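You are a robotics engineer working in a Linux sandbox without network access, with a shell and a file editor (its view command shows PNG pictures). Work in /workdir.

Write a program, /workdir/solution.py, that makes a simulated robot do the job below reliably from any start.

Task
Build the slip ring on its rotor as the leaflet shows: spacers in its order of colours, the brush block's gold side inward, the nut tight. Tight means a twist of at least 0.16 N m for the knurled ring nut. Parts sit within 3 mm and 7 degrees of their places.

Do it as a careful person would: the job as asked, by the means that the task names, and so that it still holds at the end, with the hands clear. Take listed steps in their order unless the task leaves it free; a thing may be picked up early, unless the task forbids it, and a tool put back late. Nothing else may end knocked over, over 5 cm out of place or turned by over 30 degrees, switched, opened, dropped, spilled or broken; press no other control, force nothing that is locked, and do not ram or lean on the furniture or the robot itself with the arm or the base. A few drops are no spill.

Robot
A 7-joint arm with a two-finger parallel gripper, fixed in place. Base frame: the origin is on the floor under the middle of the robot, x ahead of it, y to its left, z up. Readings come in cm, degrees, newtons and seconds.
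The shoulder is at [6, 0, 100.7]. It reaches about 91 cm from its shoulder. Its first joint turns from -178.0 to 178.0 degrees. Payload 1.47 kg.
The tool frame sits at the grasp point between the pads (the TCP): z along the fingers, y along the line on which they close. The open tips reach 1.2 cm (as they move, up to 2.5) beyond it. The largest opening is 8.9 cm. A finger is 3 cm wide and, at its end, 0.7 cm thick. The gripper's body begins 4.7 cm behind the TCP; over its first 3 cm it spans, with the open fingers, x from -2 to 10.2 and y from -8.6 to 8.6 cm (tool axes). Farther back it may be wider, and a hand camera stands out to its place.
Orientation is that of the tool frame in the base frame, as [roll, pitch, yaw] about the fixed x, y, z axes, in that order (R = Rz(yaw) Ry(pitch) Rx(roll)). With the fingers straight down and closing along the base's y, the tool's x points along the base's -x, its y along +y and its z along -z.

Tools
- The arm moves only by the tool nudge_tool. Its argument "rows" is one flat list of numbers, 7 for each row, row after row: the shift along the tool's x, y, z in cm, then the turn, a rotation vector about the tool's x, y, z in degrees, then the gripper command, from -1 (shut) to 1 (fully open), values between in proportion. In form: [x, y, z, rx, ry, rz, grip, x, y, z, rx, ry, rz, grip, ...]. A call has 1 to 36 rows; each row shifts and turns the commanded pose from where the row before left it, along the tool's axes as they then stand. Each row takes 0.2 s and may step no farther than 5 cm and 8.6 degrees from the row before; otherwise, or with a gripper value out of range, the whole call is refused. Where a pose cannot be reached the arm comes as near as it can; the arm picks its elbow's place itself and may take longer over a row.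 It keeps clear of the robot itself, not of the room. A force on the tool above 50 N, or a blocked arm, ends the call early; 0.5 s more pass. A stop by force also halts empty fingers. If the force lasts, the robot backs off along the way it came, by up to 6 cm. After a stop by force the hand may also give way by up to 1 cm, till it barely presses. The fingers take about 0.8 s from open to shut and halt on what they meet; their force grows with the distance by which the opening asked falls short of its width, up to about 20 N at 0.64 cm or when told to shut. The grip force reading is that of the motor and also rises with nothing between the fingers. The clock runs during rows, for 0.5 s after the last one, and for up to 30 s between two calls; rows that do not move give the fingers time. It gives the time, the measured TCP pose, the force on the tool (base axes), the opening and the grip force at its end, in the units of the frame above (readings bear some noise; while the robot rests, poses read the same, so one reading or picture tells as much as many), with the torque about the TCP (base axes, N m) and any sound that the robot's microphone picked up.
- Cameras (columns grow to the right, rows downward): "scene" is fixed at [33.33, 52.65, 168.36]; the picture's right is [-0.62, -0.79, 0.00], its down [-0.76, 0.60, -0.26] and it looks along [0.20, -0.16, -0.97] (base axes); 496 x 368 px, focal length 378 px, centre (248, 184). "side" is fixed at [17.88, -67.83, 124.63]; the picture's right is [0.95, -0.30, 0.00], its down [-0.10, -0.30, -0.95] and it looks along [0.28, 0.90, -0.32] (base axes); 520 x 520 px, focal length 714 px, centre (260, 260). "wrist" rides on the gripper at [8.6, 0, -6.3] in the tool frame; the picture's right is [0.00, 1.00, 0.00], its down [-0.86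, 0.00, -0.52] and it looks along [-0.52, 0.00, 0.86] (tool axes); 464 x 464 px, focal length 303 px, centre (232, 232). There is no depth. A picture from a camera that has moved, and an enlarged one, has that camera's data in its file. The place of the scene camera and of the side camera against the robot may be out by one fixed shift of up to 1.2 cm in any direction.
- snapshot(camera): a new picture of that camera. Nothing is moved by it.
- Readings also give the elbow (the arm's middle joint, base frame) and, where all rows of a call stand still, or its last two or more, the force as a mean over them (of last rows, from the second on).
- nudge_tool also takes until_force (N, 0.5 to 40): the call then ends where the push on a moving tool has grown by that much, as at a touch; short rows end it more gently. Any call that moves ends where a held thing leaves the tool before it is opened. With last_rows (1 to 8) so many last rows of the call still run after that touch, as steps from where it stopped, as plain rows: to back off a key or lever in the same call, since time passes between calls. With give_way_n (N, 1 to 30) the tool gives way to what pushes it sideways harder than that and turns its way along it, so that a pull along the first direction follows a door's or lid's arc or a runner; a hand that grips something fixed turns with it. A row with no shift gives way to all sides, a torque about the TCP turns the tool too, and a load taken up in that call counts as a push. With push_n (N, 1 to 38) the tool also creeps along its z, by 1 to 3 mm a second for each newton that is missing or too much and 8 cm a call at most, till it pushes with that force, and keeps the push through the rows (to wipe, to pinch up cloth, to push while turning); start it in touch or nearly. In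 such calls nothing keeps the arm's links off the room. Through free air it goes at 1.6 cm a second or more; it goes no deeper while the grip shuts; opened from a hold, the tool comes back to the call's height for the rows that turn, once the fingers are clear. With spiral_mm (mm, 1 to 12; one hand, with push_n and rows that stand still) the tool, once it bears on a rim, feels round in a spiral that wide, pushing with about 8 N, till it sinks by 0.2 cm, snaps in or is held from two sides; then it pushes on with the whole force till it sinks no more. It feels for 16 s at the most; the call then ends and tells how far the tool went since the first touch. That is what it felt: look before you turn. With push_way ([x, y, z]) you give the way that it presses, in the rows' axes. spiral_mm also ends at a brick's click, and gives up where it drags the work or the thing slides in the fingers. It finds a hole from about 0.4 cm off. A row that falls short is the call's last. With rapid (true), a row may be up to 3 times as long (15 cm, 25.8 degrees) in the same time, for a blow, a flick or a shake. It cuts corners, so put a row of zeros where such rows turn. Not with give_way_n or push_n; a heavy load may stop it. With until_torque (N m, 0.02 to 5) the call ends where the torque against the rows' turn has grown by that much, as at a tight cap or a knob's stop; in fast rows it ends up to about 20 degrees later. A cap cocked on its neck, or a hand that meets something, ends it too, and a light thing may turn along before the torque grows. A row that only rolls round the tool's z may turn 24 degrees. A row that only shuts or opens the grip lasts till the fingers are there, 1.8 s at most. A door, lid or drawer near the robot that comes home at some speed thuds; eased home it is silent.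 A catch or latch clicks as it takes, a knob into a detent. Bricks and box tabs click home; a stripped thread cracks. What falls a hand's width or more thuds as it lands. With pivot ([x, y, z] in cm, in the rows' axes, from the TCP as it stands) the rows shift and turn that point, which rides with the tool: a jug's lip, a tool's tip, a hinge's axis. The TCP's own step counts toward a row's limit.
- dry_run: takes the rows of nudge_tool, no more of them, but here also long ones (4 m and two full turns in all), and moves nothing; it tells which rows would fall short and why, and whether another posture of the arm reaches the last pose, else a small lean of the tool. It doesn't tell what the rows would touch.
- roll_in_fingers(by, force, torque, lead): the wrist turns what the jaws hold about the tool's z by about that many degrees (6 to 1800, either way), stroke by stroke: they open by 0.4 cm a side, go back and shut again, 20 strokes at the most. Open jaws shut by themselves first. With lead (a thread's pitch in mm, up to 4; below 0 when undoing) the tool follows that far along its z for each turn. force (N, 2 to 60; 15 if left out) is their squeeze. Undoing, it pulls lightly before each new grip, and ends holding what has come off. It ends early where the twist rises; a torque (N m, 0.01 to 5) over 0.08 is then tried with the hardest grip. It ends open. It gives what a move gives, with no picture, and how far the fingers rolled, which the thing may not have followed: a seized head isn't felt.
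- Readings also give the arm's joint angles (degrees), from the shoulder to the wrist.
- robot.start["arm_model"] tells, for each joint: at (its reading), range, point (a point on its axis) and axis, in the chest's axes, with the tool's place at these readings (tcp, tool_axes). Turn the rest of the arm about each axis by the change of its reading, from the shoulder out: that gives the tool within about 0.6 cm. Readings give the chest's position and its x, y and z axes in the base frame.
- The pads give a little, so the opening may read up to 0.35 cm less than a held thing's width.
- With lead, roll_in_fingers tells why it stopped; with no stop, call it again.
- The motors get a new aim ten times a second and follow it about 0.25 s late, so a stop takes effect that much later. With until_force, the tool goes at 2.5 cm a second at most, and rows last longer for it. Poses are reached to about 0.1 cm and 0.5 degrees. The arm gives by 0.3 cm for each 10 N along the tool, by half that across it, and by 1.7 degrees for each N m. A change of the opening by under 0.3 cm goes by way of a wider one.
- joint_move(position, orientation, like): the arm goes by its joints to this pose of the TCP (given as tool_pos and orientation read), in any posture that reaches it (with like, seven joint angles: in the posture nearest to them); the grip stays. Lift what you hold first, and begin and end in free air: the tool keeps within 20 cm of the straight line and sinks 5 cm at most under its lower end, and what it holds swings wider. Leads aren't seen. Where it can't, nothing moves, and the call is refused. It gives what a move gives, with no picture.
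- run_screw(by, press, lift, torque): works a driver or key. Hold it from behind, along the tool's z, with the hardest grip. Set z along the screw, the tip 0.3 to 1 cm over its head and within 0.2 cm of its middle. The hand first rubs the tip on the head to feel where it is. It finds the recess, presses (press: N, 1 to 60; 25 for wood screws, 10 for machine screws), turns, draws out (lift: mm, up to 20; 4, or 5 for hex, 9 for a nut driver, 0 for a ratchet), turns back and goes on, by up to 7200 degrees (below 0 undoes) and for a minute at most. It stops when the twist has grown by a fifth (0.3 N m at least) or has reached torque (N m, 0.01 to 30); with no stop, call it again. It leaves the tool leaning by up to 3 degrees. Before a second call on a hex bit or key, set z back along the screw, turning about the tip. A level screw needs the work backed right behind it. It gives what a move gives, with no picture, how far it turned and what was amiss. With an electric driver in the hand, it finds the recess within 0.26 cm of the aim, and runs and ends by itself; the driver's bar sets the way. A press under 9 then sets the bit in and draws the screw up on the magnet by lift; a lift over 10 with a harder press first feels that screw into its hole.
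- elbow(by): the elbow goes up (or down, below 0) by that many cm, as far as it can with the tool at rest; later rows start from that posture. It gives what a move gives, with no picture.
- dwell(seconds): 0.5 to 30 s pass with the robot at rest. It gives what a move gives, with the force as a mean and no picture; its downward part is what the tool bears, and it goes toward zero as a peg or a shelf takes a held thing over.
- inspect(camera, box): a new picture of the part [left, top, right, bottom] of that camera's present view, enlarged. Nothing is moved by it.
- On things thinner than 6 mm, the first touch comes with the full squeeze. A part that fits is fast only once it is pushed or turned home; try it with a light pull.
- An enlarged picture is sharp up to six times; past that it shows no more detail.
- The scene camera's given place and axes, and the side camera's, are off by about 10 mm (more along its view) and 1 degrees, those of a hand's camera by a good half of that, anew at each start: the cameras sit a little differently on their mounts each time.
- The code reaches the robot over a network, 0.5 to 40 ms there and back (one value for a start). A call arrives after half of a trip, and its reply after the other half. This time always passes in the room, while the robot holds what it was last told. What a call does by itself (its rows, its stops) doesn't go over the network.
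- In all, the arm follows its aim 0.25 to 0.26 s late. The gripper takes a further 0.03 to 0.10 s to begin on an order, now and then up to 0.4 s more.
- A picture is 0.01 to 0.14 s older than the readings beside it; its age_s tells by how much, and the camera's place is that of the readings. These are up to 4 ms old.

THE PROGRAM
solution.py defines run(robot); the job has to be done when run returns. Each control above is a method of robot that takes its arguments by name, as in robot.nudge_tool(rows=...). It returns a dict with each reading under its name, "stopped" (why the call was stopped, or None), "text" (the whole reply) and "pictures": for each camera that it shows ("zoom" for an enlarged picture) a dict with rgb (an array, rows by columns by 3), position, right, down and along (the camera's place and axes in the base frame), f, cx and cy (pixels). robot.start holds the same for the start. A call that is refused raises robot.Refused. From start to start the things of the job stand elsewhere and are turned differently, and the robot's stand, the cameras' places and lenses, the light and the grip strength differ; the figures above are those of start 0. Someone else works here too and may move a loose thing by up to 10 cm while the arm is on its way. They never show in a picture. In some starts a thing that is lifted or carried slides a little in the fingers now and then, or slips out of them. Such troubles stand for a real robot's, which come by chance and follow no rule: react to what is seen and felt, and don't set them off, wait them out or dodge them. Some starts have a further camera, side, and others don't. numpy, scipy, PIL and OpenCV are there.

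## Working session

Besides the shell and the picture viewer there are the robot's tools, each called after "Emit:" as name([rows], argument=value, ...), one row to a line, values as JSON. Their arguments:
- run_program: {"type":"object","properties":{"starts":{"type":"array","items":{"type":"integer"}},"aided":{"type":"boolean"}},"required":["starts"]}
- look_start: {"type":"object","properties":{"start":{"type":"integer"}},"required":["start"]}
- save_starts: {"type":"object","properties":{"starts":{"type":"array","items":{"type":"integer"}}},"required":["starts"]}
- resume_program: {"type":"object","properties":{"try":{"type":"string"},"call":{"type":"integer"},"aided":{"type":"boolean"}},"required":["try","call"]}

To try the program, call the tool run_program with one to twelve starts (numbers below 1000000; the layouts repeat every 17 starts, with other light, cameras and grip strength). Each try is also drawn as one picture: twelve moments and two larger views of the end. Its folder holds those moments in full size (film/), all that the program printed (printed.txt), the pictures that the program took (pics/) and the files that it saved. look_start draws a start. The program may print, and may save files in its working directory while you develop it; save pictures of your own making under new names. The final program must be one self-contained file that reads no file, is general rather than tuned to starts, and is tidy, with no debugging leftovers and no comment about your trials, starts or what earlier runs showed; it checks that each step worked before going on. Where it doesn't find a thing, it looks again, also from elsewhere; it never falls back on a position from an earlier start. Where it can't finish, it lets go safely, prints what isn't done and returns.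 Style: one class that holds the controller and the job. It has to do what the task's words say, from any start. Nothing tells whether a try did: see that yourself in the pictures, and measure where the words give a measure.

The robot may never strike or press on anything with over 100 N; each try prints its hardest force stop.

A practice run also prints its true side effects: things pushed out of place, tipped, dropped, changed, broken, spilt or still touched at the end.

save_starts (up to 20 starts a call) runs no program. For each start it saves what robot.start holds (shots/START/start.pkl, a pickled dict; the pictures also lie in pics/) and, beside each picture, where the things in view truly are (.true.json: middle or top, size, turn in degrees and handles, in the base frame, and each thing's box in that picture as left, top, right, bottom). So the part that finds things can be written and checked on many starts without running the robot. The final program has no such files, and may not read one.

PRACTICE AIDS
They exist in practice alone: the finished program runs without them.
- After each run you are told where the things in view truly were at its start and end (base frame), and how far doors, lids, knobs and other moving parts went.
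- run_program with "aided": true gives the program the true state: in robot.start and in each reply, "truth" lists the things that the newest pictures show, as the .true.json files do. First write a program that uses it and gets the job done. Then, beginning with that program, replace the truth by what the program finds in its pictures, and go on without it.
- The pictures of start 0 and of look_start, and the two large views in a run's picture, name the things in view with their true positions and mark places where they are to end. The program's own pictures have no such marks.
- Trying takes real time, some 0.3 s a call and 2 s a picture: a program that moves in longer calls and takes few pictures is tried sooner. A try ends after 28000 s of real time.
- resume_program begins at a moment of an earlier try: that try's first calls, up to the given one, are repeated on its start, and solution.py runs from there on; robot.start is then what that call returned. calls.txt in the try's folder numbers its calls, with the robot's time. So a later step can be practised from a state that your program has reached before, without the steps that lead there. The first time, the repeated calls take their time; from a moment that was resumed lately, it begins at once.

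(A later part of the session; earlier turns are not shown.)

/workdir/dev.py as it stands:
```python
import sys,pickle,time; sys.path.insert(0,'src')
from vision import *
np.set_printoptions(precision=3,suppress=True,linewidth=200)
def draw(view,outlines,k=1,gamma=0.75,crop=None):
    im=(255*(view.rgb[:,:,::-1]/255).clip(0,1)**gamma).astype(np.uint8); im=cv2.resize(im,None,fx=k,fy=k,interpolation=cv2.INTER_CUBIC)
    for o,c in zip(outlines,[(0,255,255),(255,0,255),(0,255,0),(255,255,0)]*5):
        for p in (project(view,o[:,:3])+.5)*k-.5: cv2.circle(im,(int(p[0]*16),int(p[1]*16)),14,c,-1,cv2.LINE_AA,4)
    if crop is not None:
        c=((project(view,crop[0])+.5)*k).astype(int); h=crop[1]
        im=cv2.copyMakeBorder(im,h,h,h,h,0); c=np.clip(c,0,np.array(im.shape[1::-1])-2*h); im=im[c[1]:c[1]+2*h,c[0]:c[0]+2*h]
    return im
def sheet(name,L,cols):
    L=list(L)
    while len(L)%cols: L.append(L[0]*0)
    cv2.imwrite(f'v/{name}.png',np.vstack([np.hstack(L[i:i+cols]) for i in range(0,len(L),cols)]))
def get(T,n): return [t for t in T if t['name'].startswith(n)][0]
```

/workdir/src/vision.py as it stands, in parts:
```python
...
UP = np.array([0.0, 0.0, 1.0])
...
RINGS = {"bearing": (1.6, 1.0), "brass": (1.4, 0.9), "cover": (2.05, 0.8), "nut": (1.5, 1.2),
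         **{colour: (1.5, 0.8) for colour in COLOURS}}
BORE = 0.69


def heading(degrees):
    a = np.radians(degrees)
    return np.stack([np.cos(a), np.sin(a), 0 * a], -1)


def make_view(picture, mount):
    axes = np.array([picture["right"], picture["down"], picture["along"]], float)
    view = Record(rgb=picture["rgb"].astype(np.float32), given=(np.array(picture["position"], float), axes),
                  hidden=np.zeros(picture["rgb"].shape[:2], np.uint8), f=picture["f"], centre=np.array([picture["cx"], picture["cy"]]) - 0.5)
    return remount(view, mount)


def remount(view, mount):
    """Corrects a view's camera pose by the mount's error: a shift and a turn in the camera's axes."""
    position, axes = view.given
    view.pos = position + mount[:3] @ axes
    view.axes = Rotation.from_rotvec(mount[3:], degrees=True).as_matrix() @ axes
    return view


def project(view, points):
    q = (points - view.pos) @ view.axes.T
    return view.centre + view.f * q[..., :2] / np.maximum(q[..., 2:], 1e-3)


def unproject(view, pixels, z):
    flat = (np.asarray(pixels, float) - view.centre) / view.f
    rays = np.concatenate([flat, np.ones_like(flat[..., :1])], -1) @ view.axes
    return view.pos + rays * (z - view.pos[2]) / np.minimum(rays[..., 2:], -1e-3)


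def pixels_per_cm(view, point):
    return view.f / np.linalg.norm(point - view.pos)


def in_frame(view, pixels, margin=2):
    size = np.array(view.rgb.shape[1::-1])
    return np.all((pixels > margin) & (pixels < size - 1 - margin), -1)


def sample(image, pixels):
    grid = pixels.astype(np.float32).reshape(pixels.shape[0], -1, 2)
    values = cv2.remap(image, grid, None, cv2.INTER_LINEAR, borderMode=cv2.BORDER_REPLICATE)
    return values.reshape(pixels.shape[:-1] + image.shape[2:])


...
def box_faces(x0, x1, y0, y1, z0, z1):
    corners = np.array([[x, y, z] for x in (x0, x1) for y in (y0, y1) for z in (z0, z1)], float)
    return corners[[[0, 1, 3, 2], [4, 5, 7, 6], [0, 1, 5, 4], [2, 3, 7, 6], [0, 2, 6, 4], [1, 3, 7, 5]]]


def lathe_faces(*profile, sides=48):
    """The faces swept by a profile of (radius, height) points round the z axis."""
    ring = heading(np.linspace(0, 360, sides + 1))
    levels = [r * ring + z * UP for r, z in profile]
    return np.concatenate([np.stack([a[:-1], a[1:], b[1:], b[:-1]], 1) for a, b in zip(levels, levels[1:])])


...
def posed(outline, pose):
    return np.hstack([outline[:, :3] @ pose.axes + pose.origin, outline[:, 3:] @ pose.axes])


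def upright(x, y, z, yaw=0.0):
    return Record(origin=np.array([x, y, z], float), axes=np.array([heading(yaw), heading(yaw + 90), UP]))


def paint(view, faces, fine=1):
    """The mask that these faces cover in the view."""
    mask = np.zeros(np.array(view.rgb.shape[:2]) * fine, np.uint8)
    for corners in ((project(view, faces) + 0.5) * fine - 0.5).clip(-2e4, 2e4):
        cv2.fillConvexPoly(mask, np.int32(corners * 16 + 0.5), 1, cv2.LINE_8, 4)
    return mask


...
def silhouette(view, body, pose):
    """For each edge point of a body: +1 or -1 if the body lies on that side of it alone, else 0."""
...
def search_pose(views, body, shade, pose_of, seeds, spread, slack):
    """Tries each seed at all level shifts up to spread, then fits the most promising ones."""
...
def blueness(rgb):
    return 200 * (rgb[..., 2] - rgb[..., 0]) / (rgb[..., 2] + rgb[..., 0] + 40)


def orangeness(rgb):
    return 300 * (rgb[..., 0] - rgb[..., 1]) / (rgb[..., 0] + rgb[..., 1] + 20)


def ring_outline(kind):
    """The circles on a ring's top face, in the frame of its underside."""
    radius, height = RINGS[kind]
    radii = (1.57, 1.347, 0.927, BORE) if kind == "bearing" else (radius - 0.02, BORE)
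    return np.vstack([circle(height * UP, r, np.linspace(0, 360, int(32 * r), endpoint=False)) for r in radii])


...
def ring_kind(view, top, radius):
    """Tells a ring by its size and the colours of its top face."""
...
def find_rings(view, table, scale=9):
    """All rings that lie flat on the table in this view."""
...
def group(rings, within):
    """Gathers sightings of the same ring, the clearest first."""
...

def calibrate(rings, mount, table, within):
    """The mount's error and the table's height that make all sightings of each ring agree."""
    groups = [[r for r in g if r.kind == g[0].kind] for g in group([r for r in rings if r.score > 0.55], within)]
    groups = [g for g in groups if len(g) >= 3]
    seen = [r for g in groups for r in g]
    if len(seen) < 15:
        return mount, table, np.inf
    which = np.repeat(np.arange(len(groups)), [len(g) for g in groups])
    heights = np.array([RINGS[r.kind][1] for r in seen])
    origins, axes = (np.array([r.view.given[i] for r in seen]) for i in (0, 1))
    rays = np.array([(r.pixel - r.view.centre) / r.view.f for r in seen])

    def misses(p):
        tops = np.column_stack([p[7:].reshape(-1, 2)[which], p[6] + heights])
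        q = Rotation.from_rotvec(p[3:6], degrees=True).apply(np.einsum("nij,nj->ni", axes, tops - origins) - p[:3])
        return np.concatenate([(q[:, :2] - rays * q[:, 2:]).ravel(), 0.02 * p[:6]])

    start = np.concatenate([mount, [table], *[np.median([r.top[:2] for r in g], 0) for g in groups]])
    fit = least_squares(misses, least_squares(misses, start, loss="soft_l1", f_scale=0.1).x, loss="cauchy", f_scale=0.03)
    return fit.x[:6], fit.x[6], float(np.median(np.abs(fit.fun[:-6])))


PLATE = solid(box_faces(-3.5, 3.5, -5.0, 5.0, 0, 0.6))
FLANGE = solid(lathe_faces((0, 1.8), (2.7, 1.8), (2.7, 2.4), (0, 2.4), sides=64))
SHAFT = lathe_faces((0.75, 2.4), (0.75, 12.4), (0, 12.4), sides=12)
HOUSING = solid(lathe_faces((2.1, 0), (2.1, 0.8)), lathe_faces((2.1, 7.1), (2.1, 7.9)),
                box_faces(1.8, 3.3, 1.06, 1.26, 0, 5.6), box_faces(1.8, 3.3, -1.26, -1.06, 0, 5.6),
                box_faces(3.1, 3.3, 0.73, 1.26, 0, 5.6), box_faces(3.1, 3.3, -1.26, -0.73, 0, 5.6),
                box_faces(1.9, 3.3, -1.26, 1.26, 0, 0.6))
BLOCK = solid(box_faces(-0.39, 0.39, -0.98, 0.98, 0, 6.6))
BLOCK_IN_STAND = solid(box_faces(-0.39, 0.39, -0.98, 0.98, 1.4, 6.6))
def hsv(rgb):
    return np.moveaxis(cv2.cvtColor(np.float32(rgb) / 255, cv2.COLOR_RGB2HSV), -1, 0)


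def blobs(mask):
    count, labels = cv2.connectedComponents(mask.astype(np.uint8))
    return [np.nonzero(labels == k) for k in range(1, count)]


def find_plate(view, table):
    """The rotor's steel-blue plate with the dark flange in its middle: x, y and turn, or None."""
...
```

```bash
cd /workdir; python3 - <<'EOF'
s=open('src/vision.py').read()
a=s.index('def calibrate'); b=s.index('PLATE = ')
s=s[:a]+'''def calibrate(rings, marks, mount, table, within):
    """The mount's error and the table's height that make all sightings agree.

    Marks are sharp sightings of the middle of the rotor's flange. Also gives that middle and the usual miss.
    """
    groups = [[r for r in g if r.kind == g[0].kind] for g in group([r for r in rings if r.score > 0.55], within)]
    groups = [g for g in groups if len(g) >= 3] + [marks]
    seen = [r for g in groups for r in g]
    which = np.repeat(np.arange(len(groups)), [len(g) for g in groups])
    sharp = which == len(groups) - 1
    heights = np.array([FLANGE_MIDDLE if r.kind == "flange" else RINGS[r.kind][1] for r in seen])
    origins, axes = (np.array([r.view.given[i] for r in seen]) for i in (0, 1))
    rays = np.array([(r.pixel - r.view.centre) / r.view.f for r in seen])

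    def misses(p):
        tops = np.column_stack([p[8:].reshape(-1, 2)[which], p[6] + heights + p[7] * ~sharp])
        q = Rotation.from_rotvec(p[3:6], degrees=True).apply(np.einsum("nij,nj->ni", axes, tops - origins) - p[:3])
        miss = (q[:, :2] - rays * q[:, 2:]) * np.where(sharp, 3, 1)[:, None]
        return np.concatenate([miss.ravel(), 0.02 * p[:6], 0.2 * p[7:8]])

    start = np.concatenate([mount, [table, 0], *[np.median([r.top[:2] for r in g], 0) for g in groups]])
    fit = least_squares(misses, least_squares(misses, start, loss="soft_l1", f_scale=0.1).x, loss="cauchy", f_scale=0.04)
    worst = np.abs(fit.fun[:-7]).reshape(-1, 2)[sharp].max() / 3
    return fit.x[:6], np.append(fit.x[-2:], fit.x[6]), worst


FLANGE_MIDDLE = 2.1
'''+s[b:]
s+='''

def sight_flange(view, foot):
    """A sharp sighting of the flange's middle, or None."""
    view.hidden |= paint(view, SHAFT * [1.6, 1.6, 1] + foot)
    greyness = lambda rgb: -2 * blueness(rgb)
    xy, quality = search_pose([view], FLANGE, greyness, lambda p: upright(*p), [foot], 0.6, [1, 1, 0.3])
    top = xy + FLANGE_MIDDLE * UP
    return Record(kind="flange", top=top, pixel=project(view, top), view=view) if quality > 0.4 else None


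def read_leaflet(view, foot, front):
    """The spacers' colours in reading order and where each first shows on the sheet, or None."""
    right, slope = heading(front - 90), heading(front) * np.sin(LEAN) + UP * np.cos(LEAN)
    across, up = np.meshgrid(np.arange(-25, 25, 0.1), np.arange(34, 13, -0.1))
    places = foot + across[..., None] * right + up[..., None] * slope
    pixels = project(view, places)
    sheet = cv2.GaussianBlur(sample(view.rgb, pixels), (0, 0), 0.7)
    shown = in_frame(view, pixels) & (sample(view.hidden, pixels) == 0)
    paper = np.median(sheet[shown], 0)
    hue, saturation, value = hsv(sheet / paper * 128)
    icons = {}
    for colour, (middle, span) in HUES.items():
        mask = shown & (np.abs((hue - middle + 180) % 360 - 180) < span) & (saturation > 0.33) & (value > 0.1)
        mask = cv2.morphologyEx(np.uint8(mask), cv2.MORPH_CLOSE, np.ones((3, 3)))
        discs = [(rows, cols) for rows, cols in blobs(cv2.morphologyEx(mask, cv2.MORPH_OPEN, np.ones((4, 6))))
                 if 90 < len(rows) < 330 and np.ptp(cols) > 1.25 * np.ptp(rows)]
        if not discs:
            return None
        rows, cols = min(discs, key=lambda disc: disc[0].mean())
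        icons[colour] = (across[rows, cols].mean(), up[rows, cols].mean(), pixels[rows, cols].mean(0))
    highest = max(height for _, height, _ in icons.values())
    lines = {colour: (highest - height) / LEAFLET_ROW for colour, (_, height, _) in icons.items()}
    if any(abs(line - round(line)) > 0.2 for line in lines.values()):
        return None
    order = sorted(icons, key=lambda colour: (round(lines[colour]), icons[colour][0]))
    return Record(order=order, pixels=[icons[colour][2] for colour in order], view=view)


def triangulate(views, pixels):
    matrix, target = np.zeros((3, 3)), np.zeros(3)
    for view, pixel in zip(views, pixels):
        ray = np.append((pixel - view.centre) / view.f, 1) @ view.axes
        flatten = np.eye(3) - np.outer(ray, ray) / (ray @ ray)
        matrix, target = matrix + flatten, target + flatten @ view.pos
    return np.linalg.solve(matrix, target)


def block_face(view, pose):
    """Whether the block's +x side is the gold one (1) or the silver one (-1); 0 if this view doesn't tell.

    The gold brushes span most of the block's width, the silver tabs on its back less than half of it.
    """
    sight = (view.pos - pose.origin - 4 * pose.axes[2]) @ pose.axes.T
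    side = np.sign(sight[0])
    if abs(sight[0]) < 0.25 * np.linalg.norm(sight):
        return 0
    y, z = np.meshgrid(np.arange(-0.8, 0.81, 0.04), np.arange(2.2, 5.4, 0.04))
    pixels = project(view, np.stack([np.full_like(y, 0.44 * side), y, z], -1) @ pose.axes + pose.origin)
    face = orangeness(cv2.GaussianBlur(sample(view.rgb, pixels), (0, 0), 1))
    metal = (face < 0.62 * np.median(face)) & (sample(view.hidden, pixels) == 0)
    widths = np.sort(metal.sum(1))[-5:].mean() * 0.04
    return 0 if widths < 0.5 else side if widths > 1.15 else -side
'''
s=s.replace('''BORE = 0.69
''','''BORE = 0.69
HUES = {"red": (357, 14), "purple": (290, 35), "green": (135, 40), "blue": (222, 25)}
LEAN = np.radians(36)
LEAFLET_ROW = 9.6
''')
open('src/vision.py','w').write(s)
EOF
cat > src/job.py <<'EOF'


BENCH = 74.0
FULL_GAP = 8.9
CAMERA = np.array([8.6, 0.0, -6.3])
GAZE = np.array([-0.5176, 0.0, 0.8556])
FLANGE_TOP = 2.4
SHAFT_TOP = 12.3
HOUSING_HEIGHT = 7.9
NUT_TORQUE = 0.24
TALL = {"housing": (3.5, HOUSING_HEIGHT), "block": (1.2, 7.0)}


class Unfinished(Exception):
    """The job cannot go on."""


def wrap(degrees):
    return (degrees + 180) % 360 - 180


def tool_axes(yaw, tilt):
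    """The tool's x, y and z as rows. Yaw is the side of the camera; tilt leans the fingers toward that side."""
    out, c, s = heading(yaw), np.cos(np.radians(tilt)), np.sin(np.radians(tilt))
    return np.array([out * c + UP * s, heading(yaw - 90), out * s - UP * c])


def tip_depth(gap):
    """How far the fingertips reach beyond the TCP; they swing forward on links as they close."""
    return np.sqrt(5.5 ** 2 - (gap / 2 - 0.9) ** 2) - 3.0


def hand_boxes(gap):
    """The hand as boxes in the tool frame: the fingers first, then links, body, camera and wrist."""
    half, tip = gap / 2, tip_depth(gap)
    right = [(-1.55, 1.55, half, half + 0.75, tip - 3.8, tip), (-1.55, 1.55, half, half + 1.4, tip - 4, tip - 1.6),
             (-1.8, 1.8, half, half + 2.6, -4.7, tip - 3.6)]
    left = [(x0, x1, -y1, -y0, z0, z1) for x0, x1, y0, y1, z0, z1 in right]
    return [box for pair in zip(right, left) for box in pair] + [
        (-2, 2, -half - 4.2, half + 4.2, -7.7, -4.7), (2, 10.4, -2.5, 2.5, -7.7, -4.7),
        (2, 12.5, -3, 3, -12, -7.7), (-4.5, 4.5, -6, 6, -20, -7.7)]


def hand_points(gap):
    grids = [np.meshgrid(*[np.linspace(a, b, int((b - a) / (0.6 if k < 4 else 1.4)) + 2)
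                           for a, b in zip(box[::2], box[1::2])]) for k, box in enumerate(hand_boxes(gap))]
    return np.vstack([np.stack(grid, -1).reshape(-1, 3) for grid in grids])


class SlipRingJob:
    """Drives the arm and builds the slip ring."""

    def __init__(self, robot):
        self.robot = robot
        self.shoulder = np.add(robot.start["chest position"], robot.start["arm_model"]["point"][1])
        self.mount = np.zeros(6)
        self.table = BENCH
        self.foot = None
        self.front = None
        self.leaflet = None
        self.things = []
        self.held = None
        self.opening = FULL_GAP
        self.stack = FLANGE_TOP
        self.housing = None
        self.read(robot.start)

    # Arm and gripper

    def read(self, reply):
        self.reply = reply
        self.position = np.array(reply["tool_pos"], float)
        self.axes = Rotation.from_euler("xyz", reply["orientation"], degrees=True).as_matrix().T
        self.gap = reply["finger_gap"]
        self.joints = reply["joint angles"]
        yaw = np.degrees(np.arctan2(self.axes[1, 0], -self.axes[1, 1]))
        by_joints = self.bearing(self.position) - self.joints[6]
        self.yaw = by_joints + wrap(yaw - by_joints)
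        self.tilt = np.degrees(np.arctan2(self.axes[0, 2], -self.axes[2, 2]))
        return reply

    def bearing(self, point):
        return np.degrees(np.arctan2(point[1] - self.shoulder[1], point[0] - self.shoulder[0]))

    def nudge(self, steps, **options):
        grip = 2 * self.opening / FULL_GAP - 1
        rows = [float(value) for step in steps for value in (*step, grip)]
        return self.read(self.robot.nudge_tool(rows=rows, **options))["stopped"]

    def move(self, position, yaw=None, tilt=None, step=4.0, **options):
        """Goes in a straight line. Gives the reason if the move was stopped."""
        bearing = self.bearing(position)
        yaw = self.yaw if yaw is None else bearing + wrap(yaw - bearing)
        start = np.array([*self.position, self.yaw, self.tilt])
        way = np.array([*position, yaw, self.tilt if tilt is None else tilt]) - start
        count = int(max(np.linalg.norm(way[:3]) / step, np.linalg.norm(way[3:]) / 7.0)) + 1
        steps, at, axes = [], self.position, self.axes
        for pose in start + way * np.linspace(0, 1, count + 1)[1:, None]:
            turned = tool_axes(*pose[3:])
            steps.append([*axes @ (pose[:3] - at), *Rotation.from_matrix(axes @ turned.T).as_rotvec(degrees=True)])
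            at, axes = pose[:3], turned
        for first in range(0, count, 36):
            stopped = self.nudge(steps[first:first + 36], **options)
            if stopped:
                return stopped
        return None

    def settle(self, position, yaw, tilt, within=0.06):
        """Corrects the pose until it is level with its aim."""
        for _ in range(5):
            self.move(position, yaw, tilt)
            if np.linalg.norm((self.position - position)[:2]) < within:
                break
        return np.linalg.norm(self.position - position) < 0.4

    def lower(self, position, yaw, tilt, force=5, step=0.25):
        """Goes down gently until it arrives or touches. Gives the height that is left."""
        self.move(position, yaw, tilt, step, until_force=force)
        return self.position[2] - position[2]

    def set_opening(self, opening):
        self.opening = opening
        self.nudge([np.zeros(6)])

    def cruise_height(self, tilt):
        """The TCP's height at which the hand and its load pass over the shaft."""
        axes = tool_axes(0, tilt)
        lowest = (hand_points(3.0) @ axes)[:, 2].min()
        if self.held:
            lowest = min(lowest, (self.held.origin @ axes)[2] - 0.2)
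        return self.table + SHAFT_TOP + 1.5 - lowest

    def rise(self):
        height = self.cruise_height(self.tilt)
        if self.position[2] < height - 0.5:
            self.move([*self.position[:2], height], step=2.5)

    def travel(self, position, yaw, tilt):
        """Goes up, across above everything on the bench, and stays over the position or at it."""
        self.rise()
        if abs(self.joints[2]) > 35:
            self.read(self.robot.elbow(by=15))
        above = np.array([*position[:2], max(position[2], self.cruise_height(tilt))])
        for _ in range(3):
            self.move(above, yaw, tilt, step=3.0)
            if np.linalg.norm(self.position - above) < 1 and abs(wrap(self.yaw - yaw)) < 3:
                return True
        return False

    # Choosing poses

    def reaches(self, position, yaw, tilt):
        along = tool_axes(yaw, tilt)[2]
        out = position - 24.7 * along - self.shoulder
        axial = out @ along
        wrist = np.hypot(axial, np.linalg.norm(out - axial * along) - 7.6)
        return 20 < wrist < 62.8 and abs(wrap(yaw - self.bearing(position))) < 166

    def clearance(self, points, target=None):
        """The least distance from these points of the hand to what stands on the bench."""
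        posts = []
        for thing in self.things:
            if thing is not target:
                posts.append((thing.at, *{**RINGS, **TALL}[thing.kind]))
                if thing.kind == "block":
                    posts.append((thing.at, 2.8, 1.8))
        height = points[:, 2] - self.table
        room = np.inf
        if self.foot is not None and target is not self.foot:
            posts += [(self.foot, 0.6, SHAFT_TOP), (self.foot, 3.6, FLANGE_TOP), (self.foot, 2.1, self.stack)]
            posts += [(self.foot + heading(self.front + 90) * side, 3.9, 0.9) for side in (-2.2, 2.2)]
            if self.housing is not None:
                posts.append((self.foot + 2.6 * heading(self.housing), 1.5, FLANGE_TOP + 7.2))
        for at, radius, top in posts:
            aside = np.linalg.norm(points[:, :2] - at[:2], axis=1) - radius
            room = min(room, np.hypot(aside.clip(0), (height - top).clip(0)).min())
        if self.leaflet is not None:
            offset = points - self.leaflet
            ahead = height * np.sin(LEAN) - offset @ heading(self.front) * np.cos(LEAN)
            beside = np.abs(offset @ heading(self.front + 90)) - 22
            room = min(room, np.maximum(ahead, beside).min() - 0.5)
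        return room

    def plan(self, place, options, gap, target=None):
        """The best of the options (cost, yaw, tilt) whose pose place(yaw, tilt) is in reach and clear."""
        hand, best, least = hand_points(gap), None, np.inf
        for cost, yaw, tilt in sorted(options):
            if cost >= least:
                break
            position = place(yaw, tilt)
            above = np.array([*position[:2], max(position[2], self.table + 19)])
            if self.reaches(position, yaw, tilt) and self.reaches(above, yaw, tilt):
                room = self.clearance(position + hand @ tool_axes(yaw, tilt), target)
                cost += 25 * max(0, 2 - room) ** 2
                if room > 0.15 and cost < least:
                    best, least = (position, yaw, tilt), cost
        return best

    # Looking

    def picture(self, point=None, half=None):
        """A picture from the hand's camera, enlarged to half a width of that many cm round a point if given."""
        if point is None:
            taken = self.robot.snapshot(camera="wrist")["pictures"]["wrist"]
        else:
            camera = self.camera()
            size = int(np.clip(2 * half * pixels_per_cm(camera, point), 78, 464))
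            left, top = np.clip(project(camera, point) - size / 2, 0, 464 - size).astype(int).tolist()
            taken = self.robot.inspect(camera="wrist", box=[left, top, left + size, top + size])["pictures"]["zoom"]
        view = make_view(taken, self.mount)
        fingers = np.concatenate([box_faces(*box) for box in hand_boxes(self.gap)[:6]])
        view.hidden = cv2.dilate(paint(view, fingers @ self.axes + self.position), np.ones((7, 7)))
        return view

    def camera(self):
        lens = self.robot.start["pictures"]["wrist"]
        axes = np.array([[0, 1, 0], np.cross(GAZE, [0, 1, 0]), GAZE]) @ self.axes
        return make_view(dict(lens, position=self.position + CAMERA @ self.axes, right=axes[0], down=axes[1],
                              along=axes[2]), self.mount)

    def aim(self, point, side, tilt, distance):
        """Points the camera at a point, from as near as it can to that side (from the arm's bearing) and tilt."""
        def place(yaw, lean):
            return point - (CAMERA + distance * GAZE) @ tool_axes(yaw, lean)

        options = [(abs(turn) + 1.5 * abs(lean), self.bearing(point) + side + turn, tilt + lean)
                   for turn in range(-90, 91, 10) for lean in range(-30, 31, 5) if abs(tilt + lean) <= 40]
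        pose = self.plan(place, options, FULL_GAP)
        self.opening = FULL_GAP
        if pose is None or not self.travel(*pose):
            return False
        if self.position[2] > pose[0][2] + 1:
            self.move(*pose, step=2.0)
        return True

    def find_rotor(self):
        scene = self.robot.start["pictures"].get("scene")
        first = self.bearing(unproject(make_view(scene, self.mount), [scene["cx"], scene["cy"]], self.table)
                             if scene else self.position)
        self.move([*self.position[:2], max(self.position[2], self.table + 32)])
        for radius in (54, 42):
            for turn in (0, 35, -35, 70, -70, 105, -105, 140, -140):
                point = np.append(self.shoulder[:2], self.table) + radius * heading(first + turn)
                if abs(first + turn) < 100 and self.aim(point, 0, 31, 44):
                    view = self.picture()
                    plate = find_plate(view, self.table)
                    if plate is not None:
                        self.foot = np.append(plate[:2], self.table)
                        self.front = plate[2] + 180 * (abs(wrap(plate[2] - self.bearing(plate))) > 90)
                        self.leaflet = self.foot + 16.5 * heading(self.front)
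                        return view
        raise Unfinished("the rotor was not found")

    def calibrate_camera(self, views):
        """Looks at the rotor from all round, which gives its place and the error of the camera's mount."""
        marks = []
        for side, tilt, distance in ((0, 25, 32), (80, 0, 27), (155, -20, 33), (-155, 0, 26), (-80, -10, 33),
                                     (-30, 15, 27), (40, 10, 30), (120, 10, 30), (-120, 0, 30)):
            if not self.aim(self.foot + 3 * UP, side, tilt, distance):
                continue
            views.append(self.picture())
            plate = find_plate(views[-1], self.table)
            if plate is not None:
                foot = np.append(plate[:2], self.table)
                marks += filter(None, [sight_flange(self.picture(foot + FLANGE_MIDDLE * UP, 4.6), foot)])
            if len(marks) >= 5:
                for within in (2.4, 0.5):
                    rings = [ring for view in views for ring in find_rings(view, self.table)]
                    self.mount, self.foot, miss = calibrate(rings, marks, self.mount, self.table, within)
                    self.table = self.foot[2]
                    for view in views + [mark.view for mark in marks]:
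                        remount(view, self.mount)
                if miss < 0.08:
                    pose, _ = fit_pose(views, PLATE, lambda p: upright(*p), [*self.foot, self.front],
                                       (0.4, 0.2), shade=blueness)
                    self.front = pose[3]
                    self.leaflet = self.foot + 16.5 * heading(self.front)
                    return
        raise Unfinished("the hand's camera could not be calibrated")

    def overview(self, left, back=-3, distance=40):
        point = self.foot + left * heading(self.front + 90) + back * heading(self.front)
        return [self.picture()] if self.aim(point, 0, 28, distance) else []

    def read_order(self):
        """Reads the spacers' order from the leaflet until two looks agree, and notes where the leaflet stands."""
        slope = heading(self.front) * np.sin(LEAN) + UP * np.cos(LEAN)
        facing = self.front + 180 - self.bearing(self.leaflet)
        readings = []
        for turn, left, distance in ((-22, 0, 42), (22, 0, 42), (-30, 8, 48), (30, -8, 48), (-15, -6, 38), (15, 6, 38)):
            middle = self.leaflet + 22 * slope + left * heading(self.front + 90)
            if not self.aim(middle - 5 * slope, facing + turn, -30, distance):
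                continue
            reading = read_leaflet(self.picture(middle, 25), self.leaflet, self.front)
            for earlier in readings if reading else []:
                if earlier.order == reading.order:
                    icons = np.mean([triangulate([earlier.view, reading.view], pair)
                                     for pair in zip(earlier.pixels, reading.pixels)], 0)
                    behind = (icons - self.foot) @ heading(self.front) - (icons[2] - self.table) * np.tan(LEAN)
                    if np.linalg.norm(earlier.view.pos - reading.view.pos) > 10:
                        self.leaflet = self.foot + (behind - 0.5) * heading(self.front)
                    return reading.order
            readings += filter(None, [reading])
        raise Unfinished("the leaflet could not be read")

    def on_bench(self, sighting):
        """Whether a sighting lies in the work area, and neither on the leaflet nor on the rotor."""
        offset, view = sighting.top - self.foot, sighting.view
        back, left = offset @ heading(self.front), offset @ heading(self.front + 90)
        on_leaflet = back > (self.leaflet - self.foot) @ heading(self.front) and abs(left) < 24
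        ends = project(view, self.foot + np.linspace(0, SHAFT_TOP, 12)[:, None] * UP)
        apart = np.linalg.norm(ends - project(view, sighting.top), axis=1).min() / pixels_per_cm(view, sighting.top)
        return abs(left) < 48 and -26 < back < 28 and not on_leaflet and apart > 1.8 and np.hypot(back, left) > 3.8

    def take_stock(self, views):
        """Lists the loose parts that these views show, the surest first."""
        def sightings(finder):
            return [s for view in views for s in finder(view, self.table) if self.on_bench(s)]

        things = []
        for kind, finder in (("housing", find_housings), ("block", find_blocks)):
            for seen in group(sightings(finder), 1.3):
                if seen[0].score > 0.45:
                    things.append(Record(kind=kind, at=np.mean([s.top for s in seen], 0), score=sum(s.score for s in seen)))
        for seen in group(sightings(find_rings), 0.6):
            kinds = [ring.kind for ring in seen]
            kind = max(kinds, key=lambda k: sum(ring.score for ring in seen if ring.kind == k))
            if seen[0].score > 0.55:
                things.append(Record(kind=kind, at=np.median([ring.top for ring in seen], 0), score=sum(r.score for r in seen)))
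        self.things = []
        for thing in sorted(things, key=lambda t: -t.score):
            thing.at[2] = self.table
            if all(np.linalg.norm(thing.at - other.at) > 2.5 for other in self.things):
                self.things.append(thing)

    def candidates(self, kind):
        """Yields places where a part of this kind may be, looking over the bench again when none is left."""
        for lefts, back, distance in (((), 0, 0), ((-18, 0, 18), -3, 40), ((28, 9, -9, -28), -6, 34),
                                      ((-34, -12, 12, 34), 4, 38), ((20, 0, -20), -10, 36)):
            if lefts:
                self.take_stock([view for left in lefts for view in self.overview(left, back, distance)])
            for thing in [thing for thing in self.things if thing.kind == kind][:4]:
                yield thing

    def forget(self, thing):
        self.things = [other for other in self.things if other is not thing]

    # Holding

    def grasp(self, pose, width, origin, spin=0.0):
        """Goes down to a grasp pose, shuts the fingers and checks that they hold a part of this width."""
        position, yaw, tilt = pose
        self.move(position + 1.5 * UP, yaw, tilt, step=0.5, until_force=5)
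        if self.position[2] > position[2] + 2 or not self.settle(position + 1.2 * UP, yaw, tilt, 0.15):
            return False
        if self.lower(position, yaw, tilt) > 0.35:
            return False
        opening = self.opening
        self.set_opening(0)
        if abs(self.gap - width) > 0.4:
            self.set_opening(opening)
            return False
        self.held = Record(origin=self.axes @ (origin - self.position) * [1, 0, 1], width=width,
                           tilt=self.tilt, spin=spin - self.yaw)
        return True

    def holds(self):
        return self.held is not None and abs(self.gap - self.held.width) < 0.45

    def release(self):
        self.held = None
        self.set_opening(min(max(self.gap + 1.2, 3.0), FULL_GAP))

    def held_pose(self, p):
        """The pose of a held part from its origin, its turn, and its swing about the line between the pads."""
        swing = Rotation.from_rotvec(self.axes[1] * p[4], degrees=True).as_matrix()
        return Record(origin=np.array(p[:3], float), axes=upright(0, 0, 0, p[3]).axes @ swing.T)

    def held_guess(self):
        return np.array([*(self.position + self.held.origin @ self.axes), self.yaw + self.held.spin,
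                         self.tilt - self.held.tilt])

    def note_held(self, p):
        self.held.origin = self.axes @ (p[:3] - self.position)
        self.held.spin, self.held.tilt = p[3] - self.yaw, self.tilt - p[4]

    def carrying_pose(self, origin, yaw):
        """The tool's pose that has the held part upright with its origin there."""
        return origin - self.held.origin @ tool_axes(yaw, self.held.tilt), yaw, self.held.tilt

    def insert(self, mouth, yaw, depth):
        """Lowers the held part from over a mouth by depth, feeling for the way in if it bears on the rim."""
        for _ in range(3):
            if not self.settle(*self.carrying_pose(mouth + 0.3 * UP, yaw)) or not self.holds():
                return False
            inside = self.carrying_pose(mouth - depth * UP, yaw)
            if self.lower(*inside, force=4, step=0.15) < 0.2:
                return self.holds()
            if self.holds():
                self.nudge([np.zeros(6)] * 4, push_n=8, spiral_mm=3, push_way=(self.axes @ -UP).tolist())
                if self.position[2] < inside[0][2] + depth - 0.45:
                    return self.holds()
        return False

    # The rings

    def ring_grasp(self, thing, lift=0.0):
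        """Plans how to take a ring that lies flat. A leaning hand takes it with the corner of its pads."""
        radius, height = RINGS[thing.kind]

        def place(yaw, tilt):
            lean = np.sin(np.radians(tilt))
            inset = min(1.5, 0.13 / max(lean, 1e-6))
            edge = np.array([inset - 1.5, 0, tip_depth(2 * radius)])
            return thing.at + (0.1 + inset * lean + 0.25 * (height > 1.1)) * UP - edge @ tool_axes(yaw, tilt)

        options = [(3 * tilt + 0.1 * abs(turn), self.bearing(thing.at) + turn, tilt)
                   for tilt in range(0, 46, 5) for turn in range(-160, 161, 10)]
        return self.plan(place, options, 2 * radius + 1.4, thing)

    def pick_ring(self, thing):
        """Comes down to a ring in stages, looking again at each, and takes it."""
        radius, height = RINGS[thing.kind]
        for _ in range(4):
            pose = self.ring_grasp(thing)
            self.opening = 2 * radius + 1.4
            if pose is None or not self.travel(*pose):
                return False
            if self.refind_ring(thing, self.picture(), 12) > 0.8:
                if thing.lost:
                    return False
                continue
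            self.move(pose[0] + 4 * UP, *pose[1:], step=2.0)
            before = thing.at
            if self.refind_ring(thing, self.picture(thing.at + height * UP, 4), 2) < 1.0:
                if self.grasp((pose[0] + thing.at - before, *pose[1:]), 2 * radius, thing.at):
                    return True
        return False

    def refind_ring(self, thing, view, within):
        """Updates a ring's place from a view and gives how far it was off."""
        others = [other.at for other in self.things if other is not thing and other.kind == thing.kind]
        rings = [ring for ring in find_rings(view, self.table) if ring.kind == thing.kind and ring.score > 0.4
                 and self.on_bench(ring) and all(np.linalg.norm((ring.top - at)[:2]) > 1.5 for at in others)]
        apart = [np.linalg.norm((ring.top - thing.at)[:2]) for ring in rings]
        thing.lost = min(apart, default=np.inf) > within
        if thing.lost:
            return np.inf
        thing.at = np.append(rings[np.argmin(apart)].top[:2], self.table)
        return min(apart)

    def see_held_ring(self, kind):
        """Measures how the ring sits between the fingers."""
        guess = self.held_guess()
        view = self.picture(guess[:3] + 0.5 * UP, RINGS[kind][0] + 1.0)
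        starts = [guess + [0, 0, -drop, 0, swing] for drop in (0, 0.2, 0.4) for swing in (0, -10, 10)]
        p, quality = max((fit_pose([view], ring_outline(kind), self.held_pose, start, (0.2, 0.12, 0.07, 0.05),
                                   [0.5, 0.5, 0.3, 0.01, 10]) for start in starts), key=lambda fit: fit[1])
        if quality > 0.4:
            self.note_held(p)
        return quality > 0.4

    def ring_height(self, kind, expected):
        """How far above its place a ring of this kind sits on the shaft, or None if it is not there."""
        seat = self.foot + expected * UP
        view = self.picture(seat + 1.5 * UP, 4)
        view.hidden |= paint(view, lathe_faces((0.7, expected + 1.2), (0.7, SHAFT_TOP), (0, SHAFT_TOP), sides=12) + self.foot)
        best, least = None, 0.3
        for lift in (0, 0.3, 0.6):
            p, quality = fit_pose([view], ring_outline(kind), lambda q: upright(*q), seat + lift * UP,
                                  (0.15, 0.1, 0.06), [0.03, 0.03, 0.3])
            if quality > least and ring_kind(view, p + RINGS[kind][1] * UP, RINGS[kind][0]) == kind:
                best, least = p[2] - seat[2], quality
        return best

    def shaft_yaw(self):
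        """A side for the camera from which the hand is clear while it holds a ring low on the shaft."""
        low = self.foot + max(self.stack, 5.5) * UP
        options = [(abs(turn), self.bearing(self.foot) + turn, self.held.tilt) for turn in range(-160, 161, 10)]
        pose = self.plan(lambda yaw, _: self.carrying_pose(low, yaw)[0], options, self.gap + 1.2, self.foot)
        return self.bearing(self.foot) if pose is None else pose[1]

    def thread_ring(self, kind):
        """Carries the held ring to the shaft and slides it on as far as the hand can go."""
        tip = self.foot + SHAFT_TOP * UP
        yaw = self.shaft_yaw()
        self.travel(*self.carrying_pose(tip + 1.2 * UP, yaw))
        if not self.holds() or not self.see_held_ring(kind):
            return False
        if kind == "nut":
            return self.screw_nut(yaw)
        if not self.insert(tip, yaw, 1.2):
            return False
        at = self.position + self.held.origin @ self.axes
        room = (self.held.origin[2] + 4.7) / np.cos(np.radians(self.tilt)) - 0.8
        bottom = max(self.stack - 0.1, SHAFT_TOP - room)
        self.lower(*self.carrying_pose(np.append((at + tip)[:2] / 2, self.table + bottom), yaw), step=0.3)
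        self.release()
        self.rise()
        return True

    def screw_nut(self, yaw):
        tip = self.foot + SHAFT_TOP * UP
        self.settle(*self.carrying_pose(tip + 0.3 * UP, yaw))
        self.lower(*self.carrying_pose(tip - 1.0 * UP, yaw), force=4, step=0.1)
        for _ in range(6):
            reply = self.read(self.robot.roll_in_fingers(by=1080, force=15, torque=NUT_TORQUE, lead=1.5))
            if "twist" in reply["text"] or "torque" in str(reply["stopped"]):
                break
        self.release()
        self.rise()
        return True

    def add_ring(self, kind):
        for _ in range(4):
            for thing in self.candidates(kind):
                taken = self.pick_ring(thing)
                self.forget(thing)
                if taken:
                    break
            else:
                break
            if not self.thread_ring(kind):
                self.release()
                self.rise()
                continue
            height = self.ring_height(kind, self.stack)
            if height is not None and abs(height) < 0.3:
                self.stack += RINGS[kind][1]
                return
            raise Unfinished(f"the {kind} ring does not sit in its place")
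        raise Unfinished(f"the {kind} ring could not be put on")

    # The housing and the brush block

    def measure(self, body, shade, at, turns, height):
        """Fits an upright body to enlarged views from several sides. Gives its pose and the views, or None."""
        views = []
        for side in (125, -125, 60, -60):
            if self.aim(at + height / 2 * UP, side, -5, 26):
                views.append(self.picture(at + height / 2 * UP, 6.5))
            if len(views) >= 2:
                p, quality = search_pose(views, body, shade, lambda q: upright(*q), [[*at, turn] for turn in turns],
                                         1.2, [1, 1, 0.1, 20])
                if quality > 0.45:
                    return p, views
                if quality < 0.25:
                    break
        return None, views

    def tall_grasp(self, thing, p, width, top, overlap, offset, turns):
        """Plans a grasp on an upright part such that the hand can also turn it to face the front of the rotor."""
        final = self.front + 180

        def place(yaw, tilt):
            pads = p[:3] + offset * heading(p[3]) + (top - overlap) * UP
            return pads - tip_depth(width) * tool_axes(yaw, tilt)[2]

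        options = [(3 * tilt + cost + 0.1 * abs(wrap(p[3] + turn - self.bearing(p))), p[3] + turn, tilt * sign)
                   for turn, cost in turns for tilt in range(0, 31, 3) for sign in (1, -1)
                   if abs(wrap(final + turn - self.bearing(self.foot))) < 164]
        return self.plan(place, options, width + 1.4, thing)

    def take_tall(self, thing, body, shade, p, pose, width):
        """Comes over an upright part, checks that it is still there, and takes it."""
        self.opening = width + 1.4
        if pose is None or not self.travel(*pose):
            return False
        view = self.picture(p[:3] + 4 * UP, 6)
        now, quality = fit_pose([view], body, lambda q: upright(*q), p, (0.3, 0.15, 0.08), [0.3, 0.3, 0.02, 1], shade)
        if quality < 0.3 or np.linalg.norm(now[:2] - p[:2]) > 0.3:
            return False
        return self.grasp(pose, width, p[:3], p[3])

    def see_held(self, body, shade, slack):
        guess = self.held_guess()
        view = self.picture(guess[:3] + 3 * UP, 4.5)
        seeds = [guess + [0, 0, -drop, 0, swing] for drop in (0, 0.3, 0.6, 0.9) for swing in (0, -4, 4)]
        p, quality = search_pose([view], body, shade, self.held_pose, seeds, 0.6, slack)
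        if quality > 0.35:
            self.note_held(p)
        return quality > 0.35

    def add_housing(self):
        seat = self.foot + FLANGE_TOP * UP
        turns = [(base + turn, 0.5 * abs(turn)) for base in (0, 180) for turn in range(-25, 26, 5)]
        for thing in self.candidates("housing"):
            p, _ = self.measure(HOUSING, darkness, thing.at, range(0, 360, 10), HOUSING_HEIGHT)
            if p is None:
                continue
            pose = self.tall_grasp(thing, p, 4.2, HOUSING_HEIGHT, 3.2, 0, turns)
            if not self.take_tall(thing, HOUSING, darkness, p, pose, 4.2):
                continue
            self.forget(thing)
            self.travel(*self.carrying_pose(self.foot + (SHAFT_TOP + 1.5) * UP, self.front + 180 - self.held.spin))
            if self.holds() and self.see_held(HOUSING, darkness, [0.5, 0.5, 0.3, 5, 5]):
                yaw = self.front + 180 - self.held.spin
                self.move(*self.carrying_pose(self.foot + (self.stack + 0.6) * UP, yaw), step=0.5, until_force=5)
                if self.insert(self.foot + self.stack * UP, yaw, 1.5):
                    self.lower(*self.carrying_pose(seat - 0.1 * UP, yaw), force=6)
                    self.release()
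                    self.housing = self.front + 180
                    return
            self.release()
        raise Unfinished("the housing could not be put on")

    def add_block(self):
        seat = self.foot + FLANGE_TOP * UP
        housing, _ = self.measure(HOUSING, darkness, seat, self.housing + np.arange(-20, 21, 10), HOUSING_HEIGHT)
        if housing is None:
            raise Unfinished("the housing is not seen in its place")
        self.housing = housing[3]
        for thing in self.candidates("block"):
            p, views = self.measure(BLOCK_IN_STAND, orangeness, thing.at + 0.4 * UP, range(0, 180, 15), 7)
            gold = 0 if p is None else sum(block_face(view, upright(*p)) for view in views)
            if gold == 0:
                continue
            p[3] += 180 * (gold > 0)
            pose = self.tall_grasp(thing, p, 2.0, 6.6, 2.2, 0.95, [(180, 0), (0, 20)])
            if not self.take_tall(thing, BLOCK_IN_STAND, orangeness, p, pose, 2.0):
                continue
            self.forget(thing)
            self.move(self.position + 2 * UP, step=0.5)
            slot = housing[:3] + 2.65 * heading(self.housing)
            yaw = self.housing - self.held.spin
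            self.travel(*self.carrying_pose(slot + 8 * UP, yaw))
            if self.holds() and self.see_held(BLOCK, orangeness, [0.5, 0.5, 0.3, 1, 5]):
                yaw = self.housing - self.held.spin
                self.move(*self.carrying_pose(slot + 6.2 * UP + 0.1 * heading(self.housing), yaw), step=0.5, until_force=5)
                if self.insert(slot + 5.6 * UP, yaw, 1.2):
                    self.lower(*self.carrying_pose(slot + 1.4 * UP, yaw), force=8)
                    self.release()
                    self.rise()
                    self.measure(HOUSING, darkness, seat, [self.housing], HOUSING_HEIGHT)
                    return
            self.release()
        raise Unfinished("the brush block could not be put in")

    # The job

    def run(self):
        views = [self.find_rotor()]
        views += self.overview(18) + self.overview(-17)
        self.calibrate_camera(views)
        order = self.read_order()
        self.take_stock(views)
        for kind in ("bearing", order[0], "brass", order[1], "brass", order[2], "brass", order[3], "bearing"):
            self.add_ring(kind)
        self.add_housing()
        self.add_block()
        self.add_ring("cover")
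        self.add_ring("nut")


def run(robot):
    SlipRingJob(robot).run()
EOF
cat > src/devtail.py <<'EOF'


# ---- development wrapper
import pickle, time, os, traceback, sys
np.set_printoptions(precision=2, suppress=True, linewidth=200)
_LOG = open("log.txt", "w")
_N = [0]
_VIEWS = []
def log(*a):
    print(*a, file=_LOG, flush=True)
class Proxy:
    def __init__(s, r): s._r = r; s.start = r.start; s.Refused = r.Refused
    def __getattr__(s, name):
        def call(**kw):
            r = getattr(s._r, name)(**kw); _N[0] += 1
            if name in ("snapshot", "inspect"):
                log(f"  #{_N[0]} {name} view{len(_VIEWS)}")
            else:
                o = {k: v for k, v in kw.items() if k != "rows"}
                extra = [l for l in r["text"].split("\n") if l.split(":")[0] not in ("t", "tool_pos", "orientation", "wrist_force", "mean force", "ft_torque", "finger_gap", "grasp_force", "joint angles", "elbow", "chest position", "chest axes", "joints allow a turn about the tool's z of")]
                log(f"  #{_N[0]} {name[:5]} n{len(kw.get('rows', [])) // 7} {o or ''} t{r.get('t')} {r.get('tool_pos')} {r.get('orientation')} F{r.get('mean force', r.get('wrist_force'))} gap{r.get('finger_gap')} j{[round(j) for j in r.get('joint angles', [])]}", *extra)
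            return r
        return call
def short(v):
    if isinstance(v, Record): return "<" + " ".join(f"{k}={short(x)}" for k, x in vars(v).items() if k in ("kind", "at", "order", "score", "top")) + ">"
    if isinstance(v, (list, tuple)): return "(" + ", ".join(short(x) for x in v[:8]) + ")"
    if isinstance(v, (float, np.floating)): return f"{v:.2f}"
    if callable(v): return v.__name__
    return str(v)
def trace(owner, name, args=True):
    f = getattr(owner, name) if owner else globals()[name]
    def g(*a, **k):
        r = f(*a, **k)
        log(f"{name}({', '.join(short(x) for x in a[bool(owner):]) if args else ''}) -> {short(r)}")
        return r
    setattr(owner, name, g) if owner else globals().__setitem__(name, g)
_picture = SlipRingJob.picture
def picture(self, *a, **k):
    v = _picture(self, *a, **k); v.n = len(_VIEWS); v.marks = []
    v.state = dict(position=self.position, axes=self.axes, gap=self.gap, call=_N[0], foot=self.foot, front=self.front, stack=self.stack, held=self.held and Record(**vars(self.held)))
    _VIEWS.append(v); return v
SlipRingJob.picture = picture
_fit = fit_pose
def fit_pose(views, shape, pose_of, guess, reaches, slack=None, shade=None):
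    x, q = _fit(views, shape, pose_of, guess, reaches, slack, shade)
    if len(x) > 2:
        for v in views:
            o = shape if shade is None else shape.edges[silhouette(v, shape, pose_of(x)) != 0]
            v.marks.append((q, posed(o, pose_of(x))[:, :3].astype(np.float32)))
        if shade is None: v.marks.sort(key=lambda m: -m[0]); log("     fit", np.array(x), round(q, 2), "from", np.array(guess)) if v.marks[0][0] == q else 0
    return x, q
_note = SlipRingJob.note_held
def note_held(self, p):
    o, t, s = self.held.origin, self.held.tilt, self.held.spin; _note(self, p)
    log("HELD", self.held.origin, "moved", self.held.origin - o, f"tilt {self.held.tilt:.1f} ({self.held.tilt - t:+.1f}) spin {self.held.spin - s:+.1f}")
SlipRingJob.note_held = note_held
_stock = SlipRingJob.take_stock
def take_stock(self, views):
    _stock(self, views); log("STOCK", "; ".join(f"{t.kind} {t.at[:2]} {t.score:.1f}" for t in self.things))
SlipRingJob.take_stock = take_stock
for n in TRACE_M.split():
    if hasattr(SlipRingJob, n): trace(SlipRingJob, n)
for n in TRACE_F.split():
    if n in globals(): trace(None, n, False)
def run(robot):
    job = SlipRingJob(Proxy(robot)); t0 = time.time()
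    try:
        DEV_MAIN(job)
    except Exception:
        log(traceback.format_exc()); print(traceback.format_exc()[-400:])
    log("END foot", job.foot, "front", job.front, "leaflet", job.leaflet, "mount", job.mount, "real", round(time.time() - t0), "cpu", round(time.process_time()))
    for v in _VIEWS: v.rgb = cv2.imencode(".png", v.rgb.astype(np.uint8))[1]; v.hidden = cv2.imencode(".png", v.hidden)[1]
    pickle.dump(_VIEWS, open("views.pkl", "wb"))
EOF
cat > build.py <<'EOF'
import sys
src=open('src/vision.py').read()+open('src/job.py').read()
if len(sys.argv)>1 and sys.argv[1]=='final':
    open('solution.py','w').write(src)
else:
    main=open(sys.argv[1]).read() if len(sys.argv)>1 else 'def DEV_MAIN(job): job.run()\n'
    tr=open('src/trace.txt').read()
    open('solution.py','w').write(src+'\n'+tr+'\n'+main+open('src/devtail.py').read())
compile(open('solution.py').read(),'s','exec')
EOF
cat > src/trace.txt <<'EOF'
TRACE_M = "read_order ring_grasp pick_ring refind_ring grasp insert ring_height thread_ring add_ring tall_grasp take_tall see_held add_housing add_block lower"
TRACE_F = "find_plate calibrate sight_flange read_leaflet block_face search_pose"
EOF
cat >> dev.py <<'EOF'
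def load(run):
    V=pickle.load(open(f'runs/{run}/views.pkl','rb'))
    for v in V: v.rgb=cv2.imdecode(v.rgb,1).astype(np.float32); v.hidden=cv2.imdecode(v.hidden,0)
    return V
def show(v,size=400,marks=True):
    m=sorted(getattr(v,'marks',[]),key=lambda m:-m[0])[:1] if marks else []
    im=draw(v,[x[1] for x in m]); c,_=cv2.findContours(v.hidden,cv2.RETR_LIST,cv2.CHAIN_APPROX_NONE); cv2.drawContours(im,c,-1,(255,120,0),1)
    im=cv2.resize(im,(size,size),interpolation=cv2.INTER_AREA); cv2.putText(im,f'{v.n} '+(f'{m[0][0]:.2f}' if m else ''),(3,16),0,0.55,(0,0,255),2); return im
if __name__=='__main__':
    V=load(sys.argv[1]); idx=[int(i) for i in sys.argv[2:]]
    sheet('a',[show(V[i],400 if len(idx)<=8 else 320) for i in idx],min(len(idx),4 if len(idx)<=8 else 5))
EOF
python3 build.py
```

```text
(no output)
```

Emit:
run_program(starts=[0])

```text
start 0: the program ran to its end; ended at 76 s after 41 calls; force stops 0; side effects: none; picture: runs/007_start0/film.png
truly, at the start (base frame, cm): ball bearing middle [48.5, 54.0, 74.5], turned -68.0 degrees; red spacer middle [56.3, 52.7, 74.4], turned -137.0 degrees; brass contact ring middle [58.9, 45.4, 74.4], turned 113.0 degrees; purple spacer middle [46.4, 30.5, 74.4], turned -125.0 degrees; brass contact ring middle [69.1, 54.3, 74.4], turned 53.0 degrees; green spacer middle [65.0, 43.3, 74.4], turned 36.0 degrees; brass contact ring middle [49.8, 39.6, 74.4], turned 134.0 degrees; blue spacer middle [44.6, 47.6, 74.4], turned 29.0 degrees; ball bearing middle [59.0, 61.8, 74.5], turned 29.0 degrees; clear housing middle [63.5, 22.8, 77.9], turned 6.0 degrees; orange brush block middle [57.1, 19.9, 77.7], turned -124.0 degrees; end cover middle [49.3, 11.5, 74.4], turned -76.0 degrees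; knurled ring nut middle [50.8, 24.8, 74.6], turned 75.0 degrees
truly, at the end (base frame, cm): ball bearing middle [48.5, 54.0, 74.5], turned -68.0 degrees; red spacer middle [56.3, 52.7, 74.4], turned -137.0 degrees; brass contact ring middle [58.9, 45.4, 74.4], turned 113.0 degrees; purple spacer middle [46.4, 30.5, 74.4], turned -125.0 degrees; brass contact ring middle [69.1, 54.3, 74.4], turned 53.0 degrees; green spacer middle [65.0, 43.3, 74.4], turned 36.0 degrees; brass contact ring middle [49.8, 39.6, 74.4], turned 134.0 degrees; blue spacer middle [44.6, 47.6, 74.4], turned 29.0 degrees; ball bearing middle [59.0, 61.8, 74.5], turned 29.0 degrees; clear housing middle [63.5, 22.8, 77.9], turned 6.0 degrees; orange brush block middle [57.1, 19.9, 77.7], turned -124.0 degrees; end cover middle [49.3, 11.5, 74.4], turned -76.0 degrees; knurled ring nut middle [50.8, 24.8, 74.6], turned 75.0 degrees; brush stand middle [57.1, 19.9, 74.9], turned -124.0 degrees; slip ring rotor middle [56.5, 33.0, 80.4], turned -90.0 degrees; leaflet middle [83.9, 33.0, 87.3], turned -90.0 degrees
~~~^^^^^
  File "solution.py", line 1145, in DEV_MAIN
    def DEV_MAIN(job): job.run()
                       ~~~~~~~^^
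  File "solution.py", line 1129, in run
    order = self.read_order()
  File "solution.py", line 1178, in g
    r = f(*a, **k)
  File "solution.py", line 788, in read_order
    raise Unfinished("the leaflet could not be read")
<run_path>.Unfinished: the leaflet could not be read
```

```bash
cd /workdir; R=$(ls -t runs | head -1); grep -v '^  #' runs/$R/log.txt | cut -c1-260 | head -70
```

```text
find_plate() -> [ 56.51  32.92 180.03]
find_plate() -> [ 56.59  32.94 179.93]
search_pose() -> ([56.54 32.89 73.21], 0.82)
sight_flange() -> <kind=flange top=[56.54 32.89 75.31]>
find_plate() -> [ 56.54  33.06 180.11]
search_pose() -> ([56.66 32.74 73.34], 0.92)
sight_flange() -> <kind=flange top=[56.66 32.74 75.44]>
find_plate() -> [56.76 33.02  0.02]
search_pose() -> ([57.02 33.11 73.51], 0.88)
sight_flange() -> <kind=flange top=[57.02 33.11 75.61]>
find_plate() -> [ 56.46  32.97 180.03]
search_pose() -> ([56.6  33.24 73.34], 0.78)
sight_flange() -> <kind=flange top=[56.6  33.24 75.44]>
find_plate() -> [ 56.31  32.91 180.16]
search_pose() -> ([56.07 33.32 73.26], 0.71)
sight_flange() -> <kind=flange top=[56.07 33.32 75.36]>
calibrate() -> ([ 0.07  0.24 -0.45 -0.28  0.25  0.18], [56.5  32.97 74.01], 0.01)
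calibrate() -> ([ 0.05  0.22 -0.45 -0.25  0.21  0.16], [56.5  32.97 74.02], 0.02)
read_leaflet() -> None
Traceback (most recent call last):
  File "solution.py", line 1213, in run
    DEV_MAIN(job)
    ~~~~~~~~^^^^^
  File "solution.py", line 1145, in DEV_MAIN
    def DEV_MAIN(job): job.run()
                       ~~~~~~~^^
  File "solution.py", line 1129, in run
    order = self.read_order()
  File "solution.py", line 1178, in g
    r = f(*a, **k)
  File "solution.py", line 788, in read_order
    raise Unfinished("the leaflet could not be read")
<run_path>.Unfinished: the leaflet could not be read

END foot [56.5  32.97 74.02] front 360.20718056699843 leaflet [73.   33.03 74.02] mount [ 0.05  0.22 -0.45 -0.25  0.21  0.16] real 57 cpu 25
```

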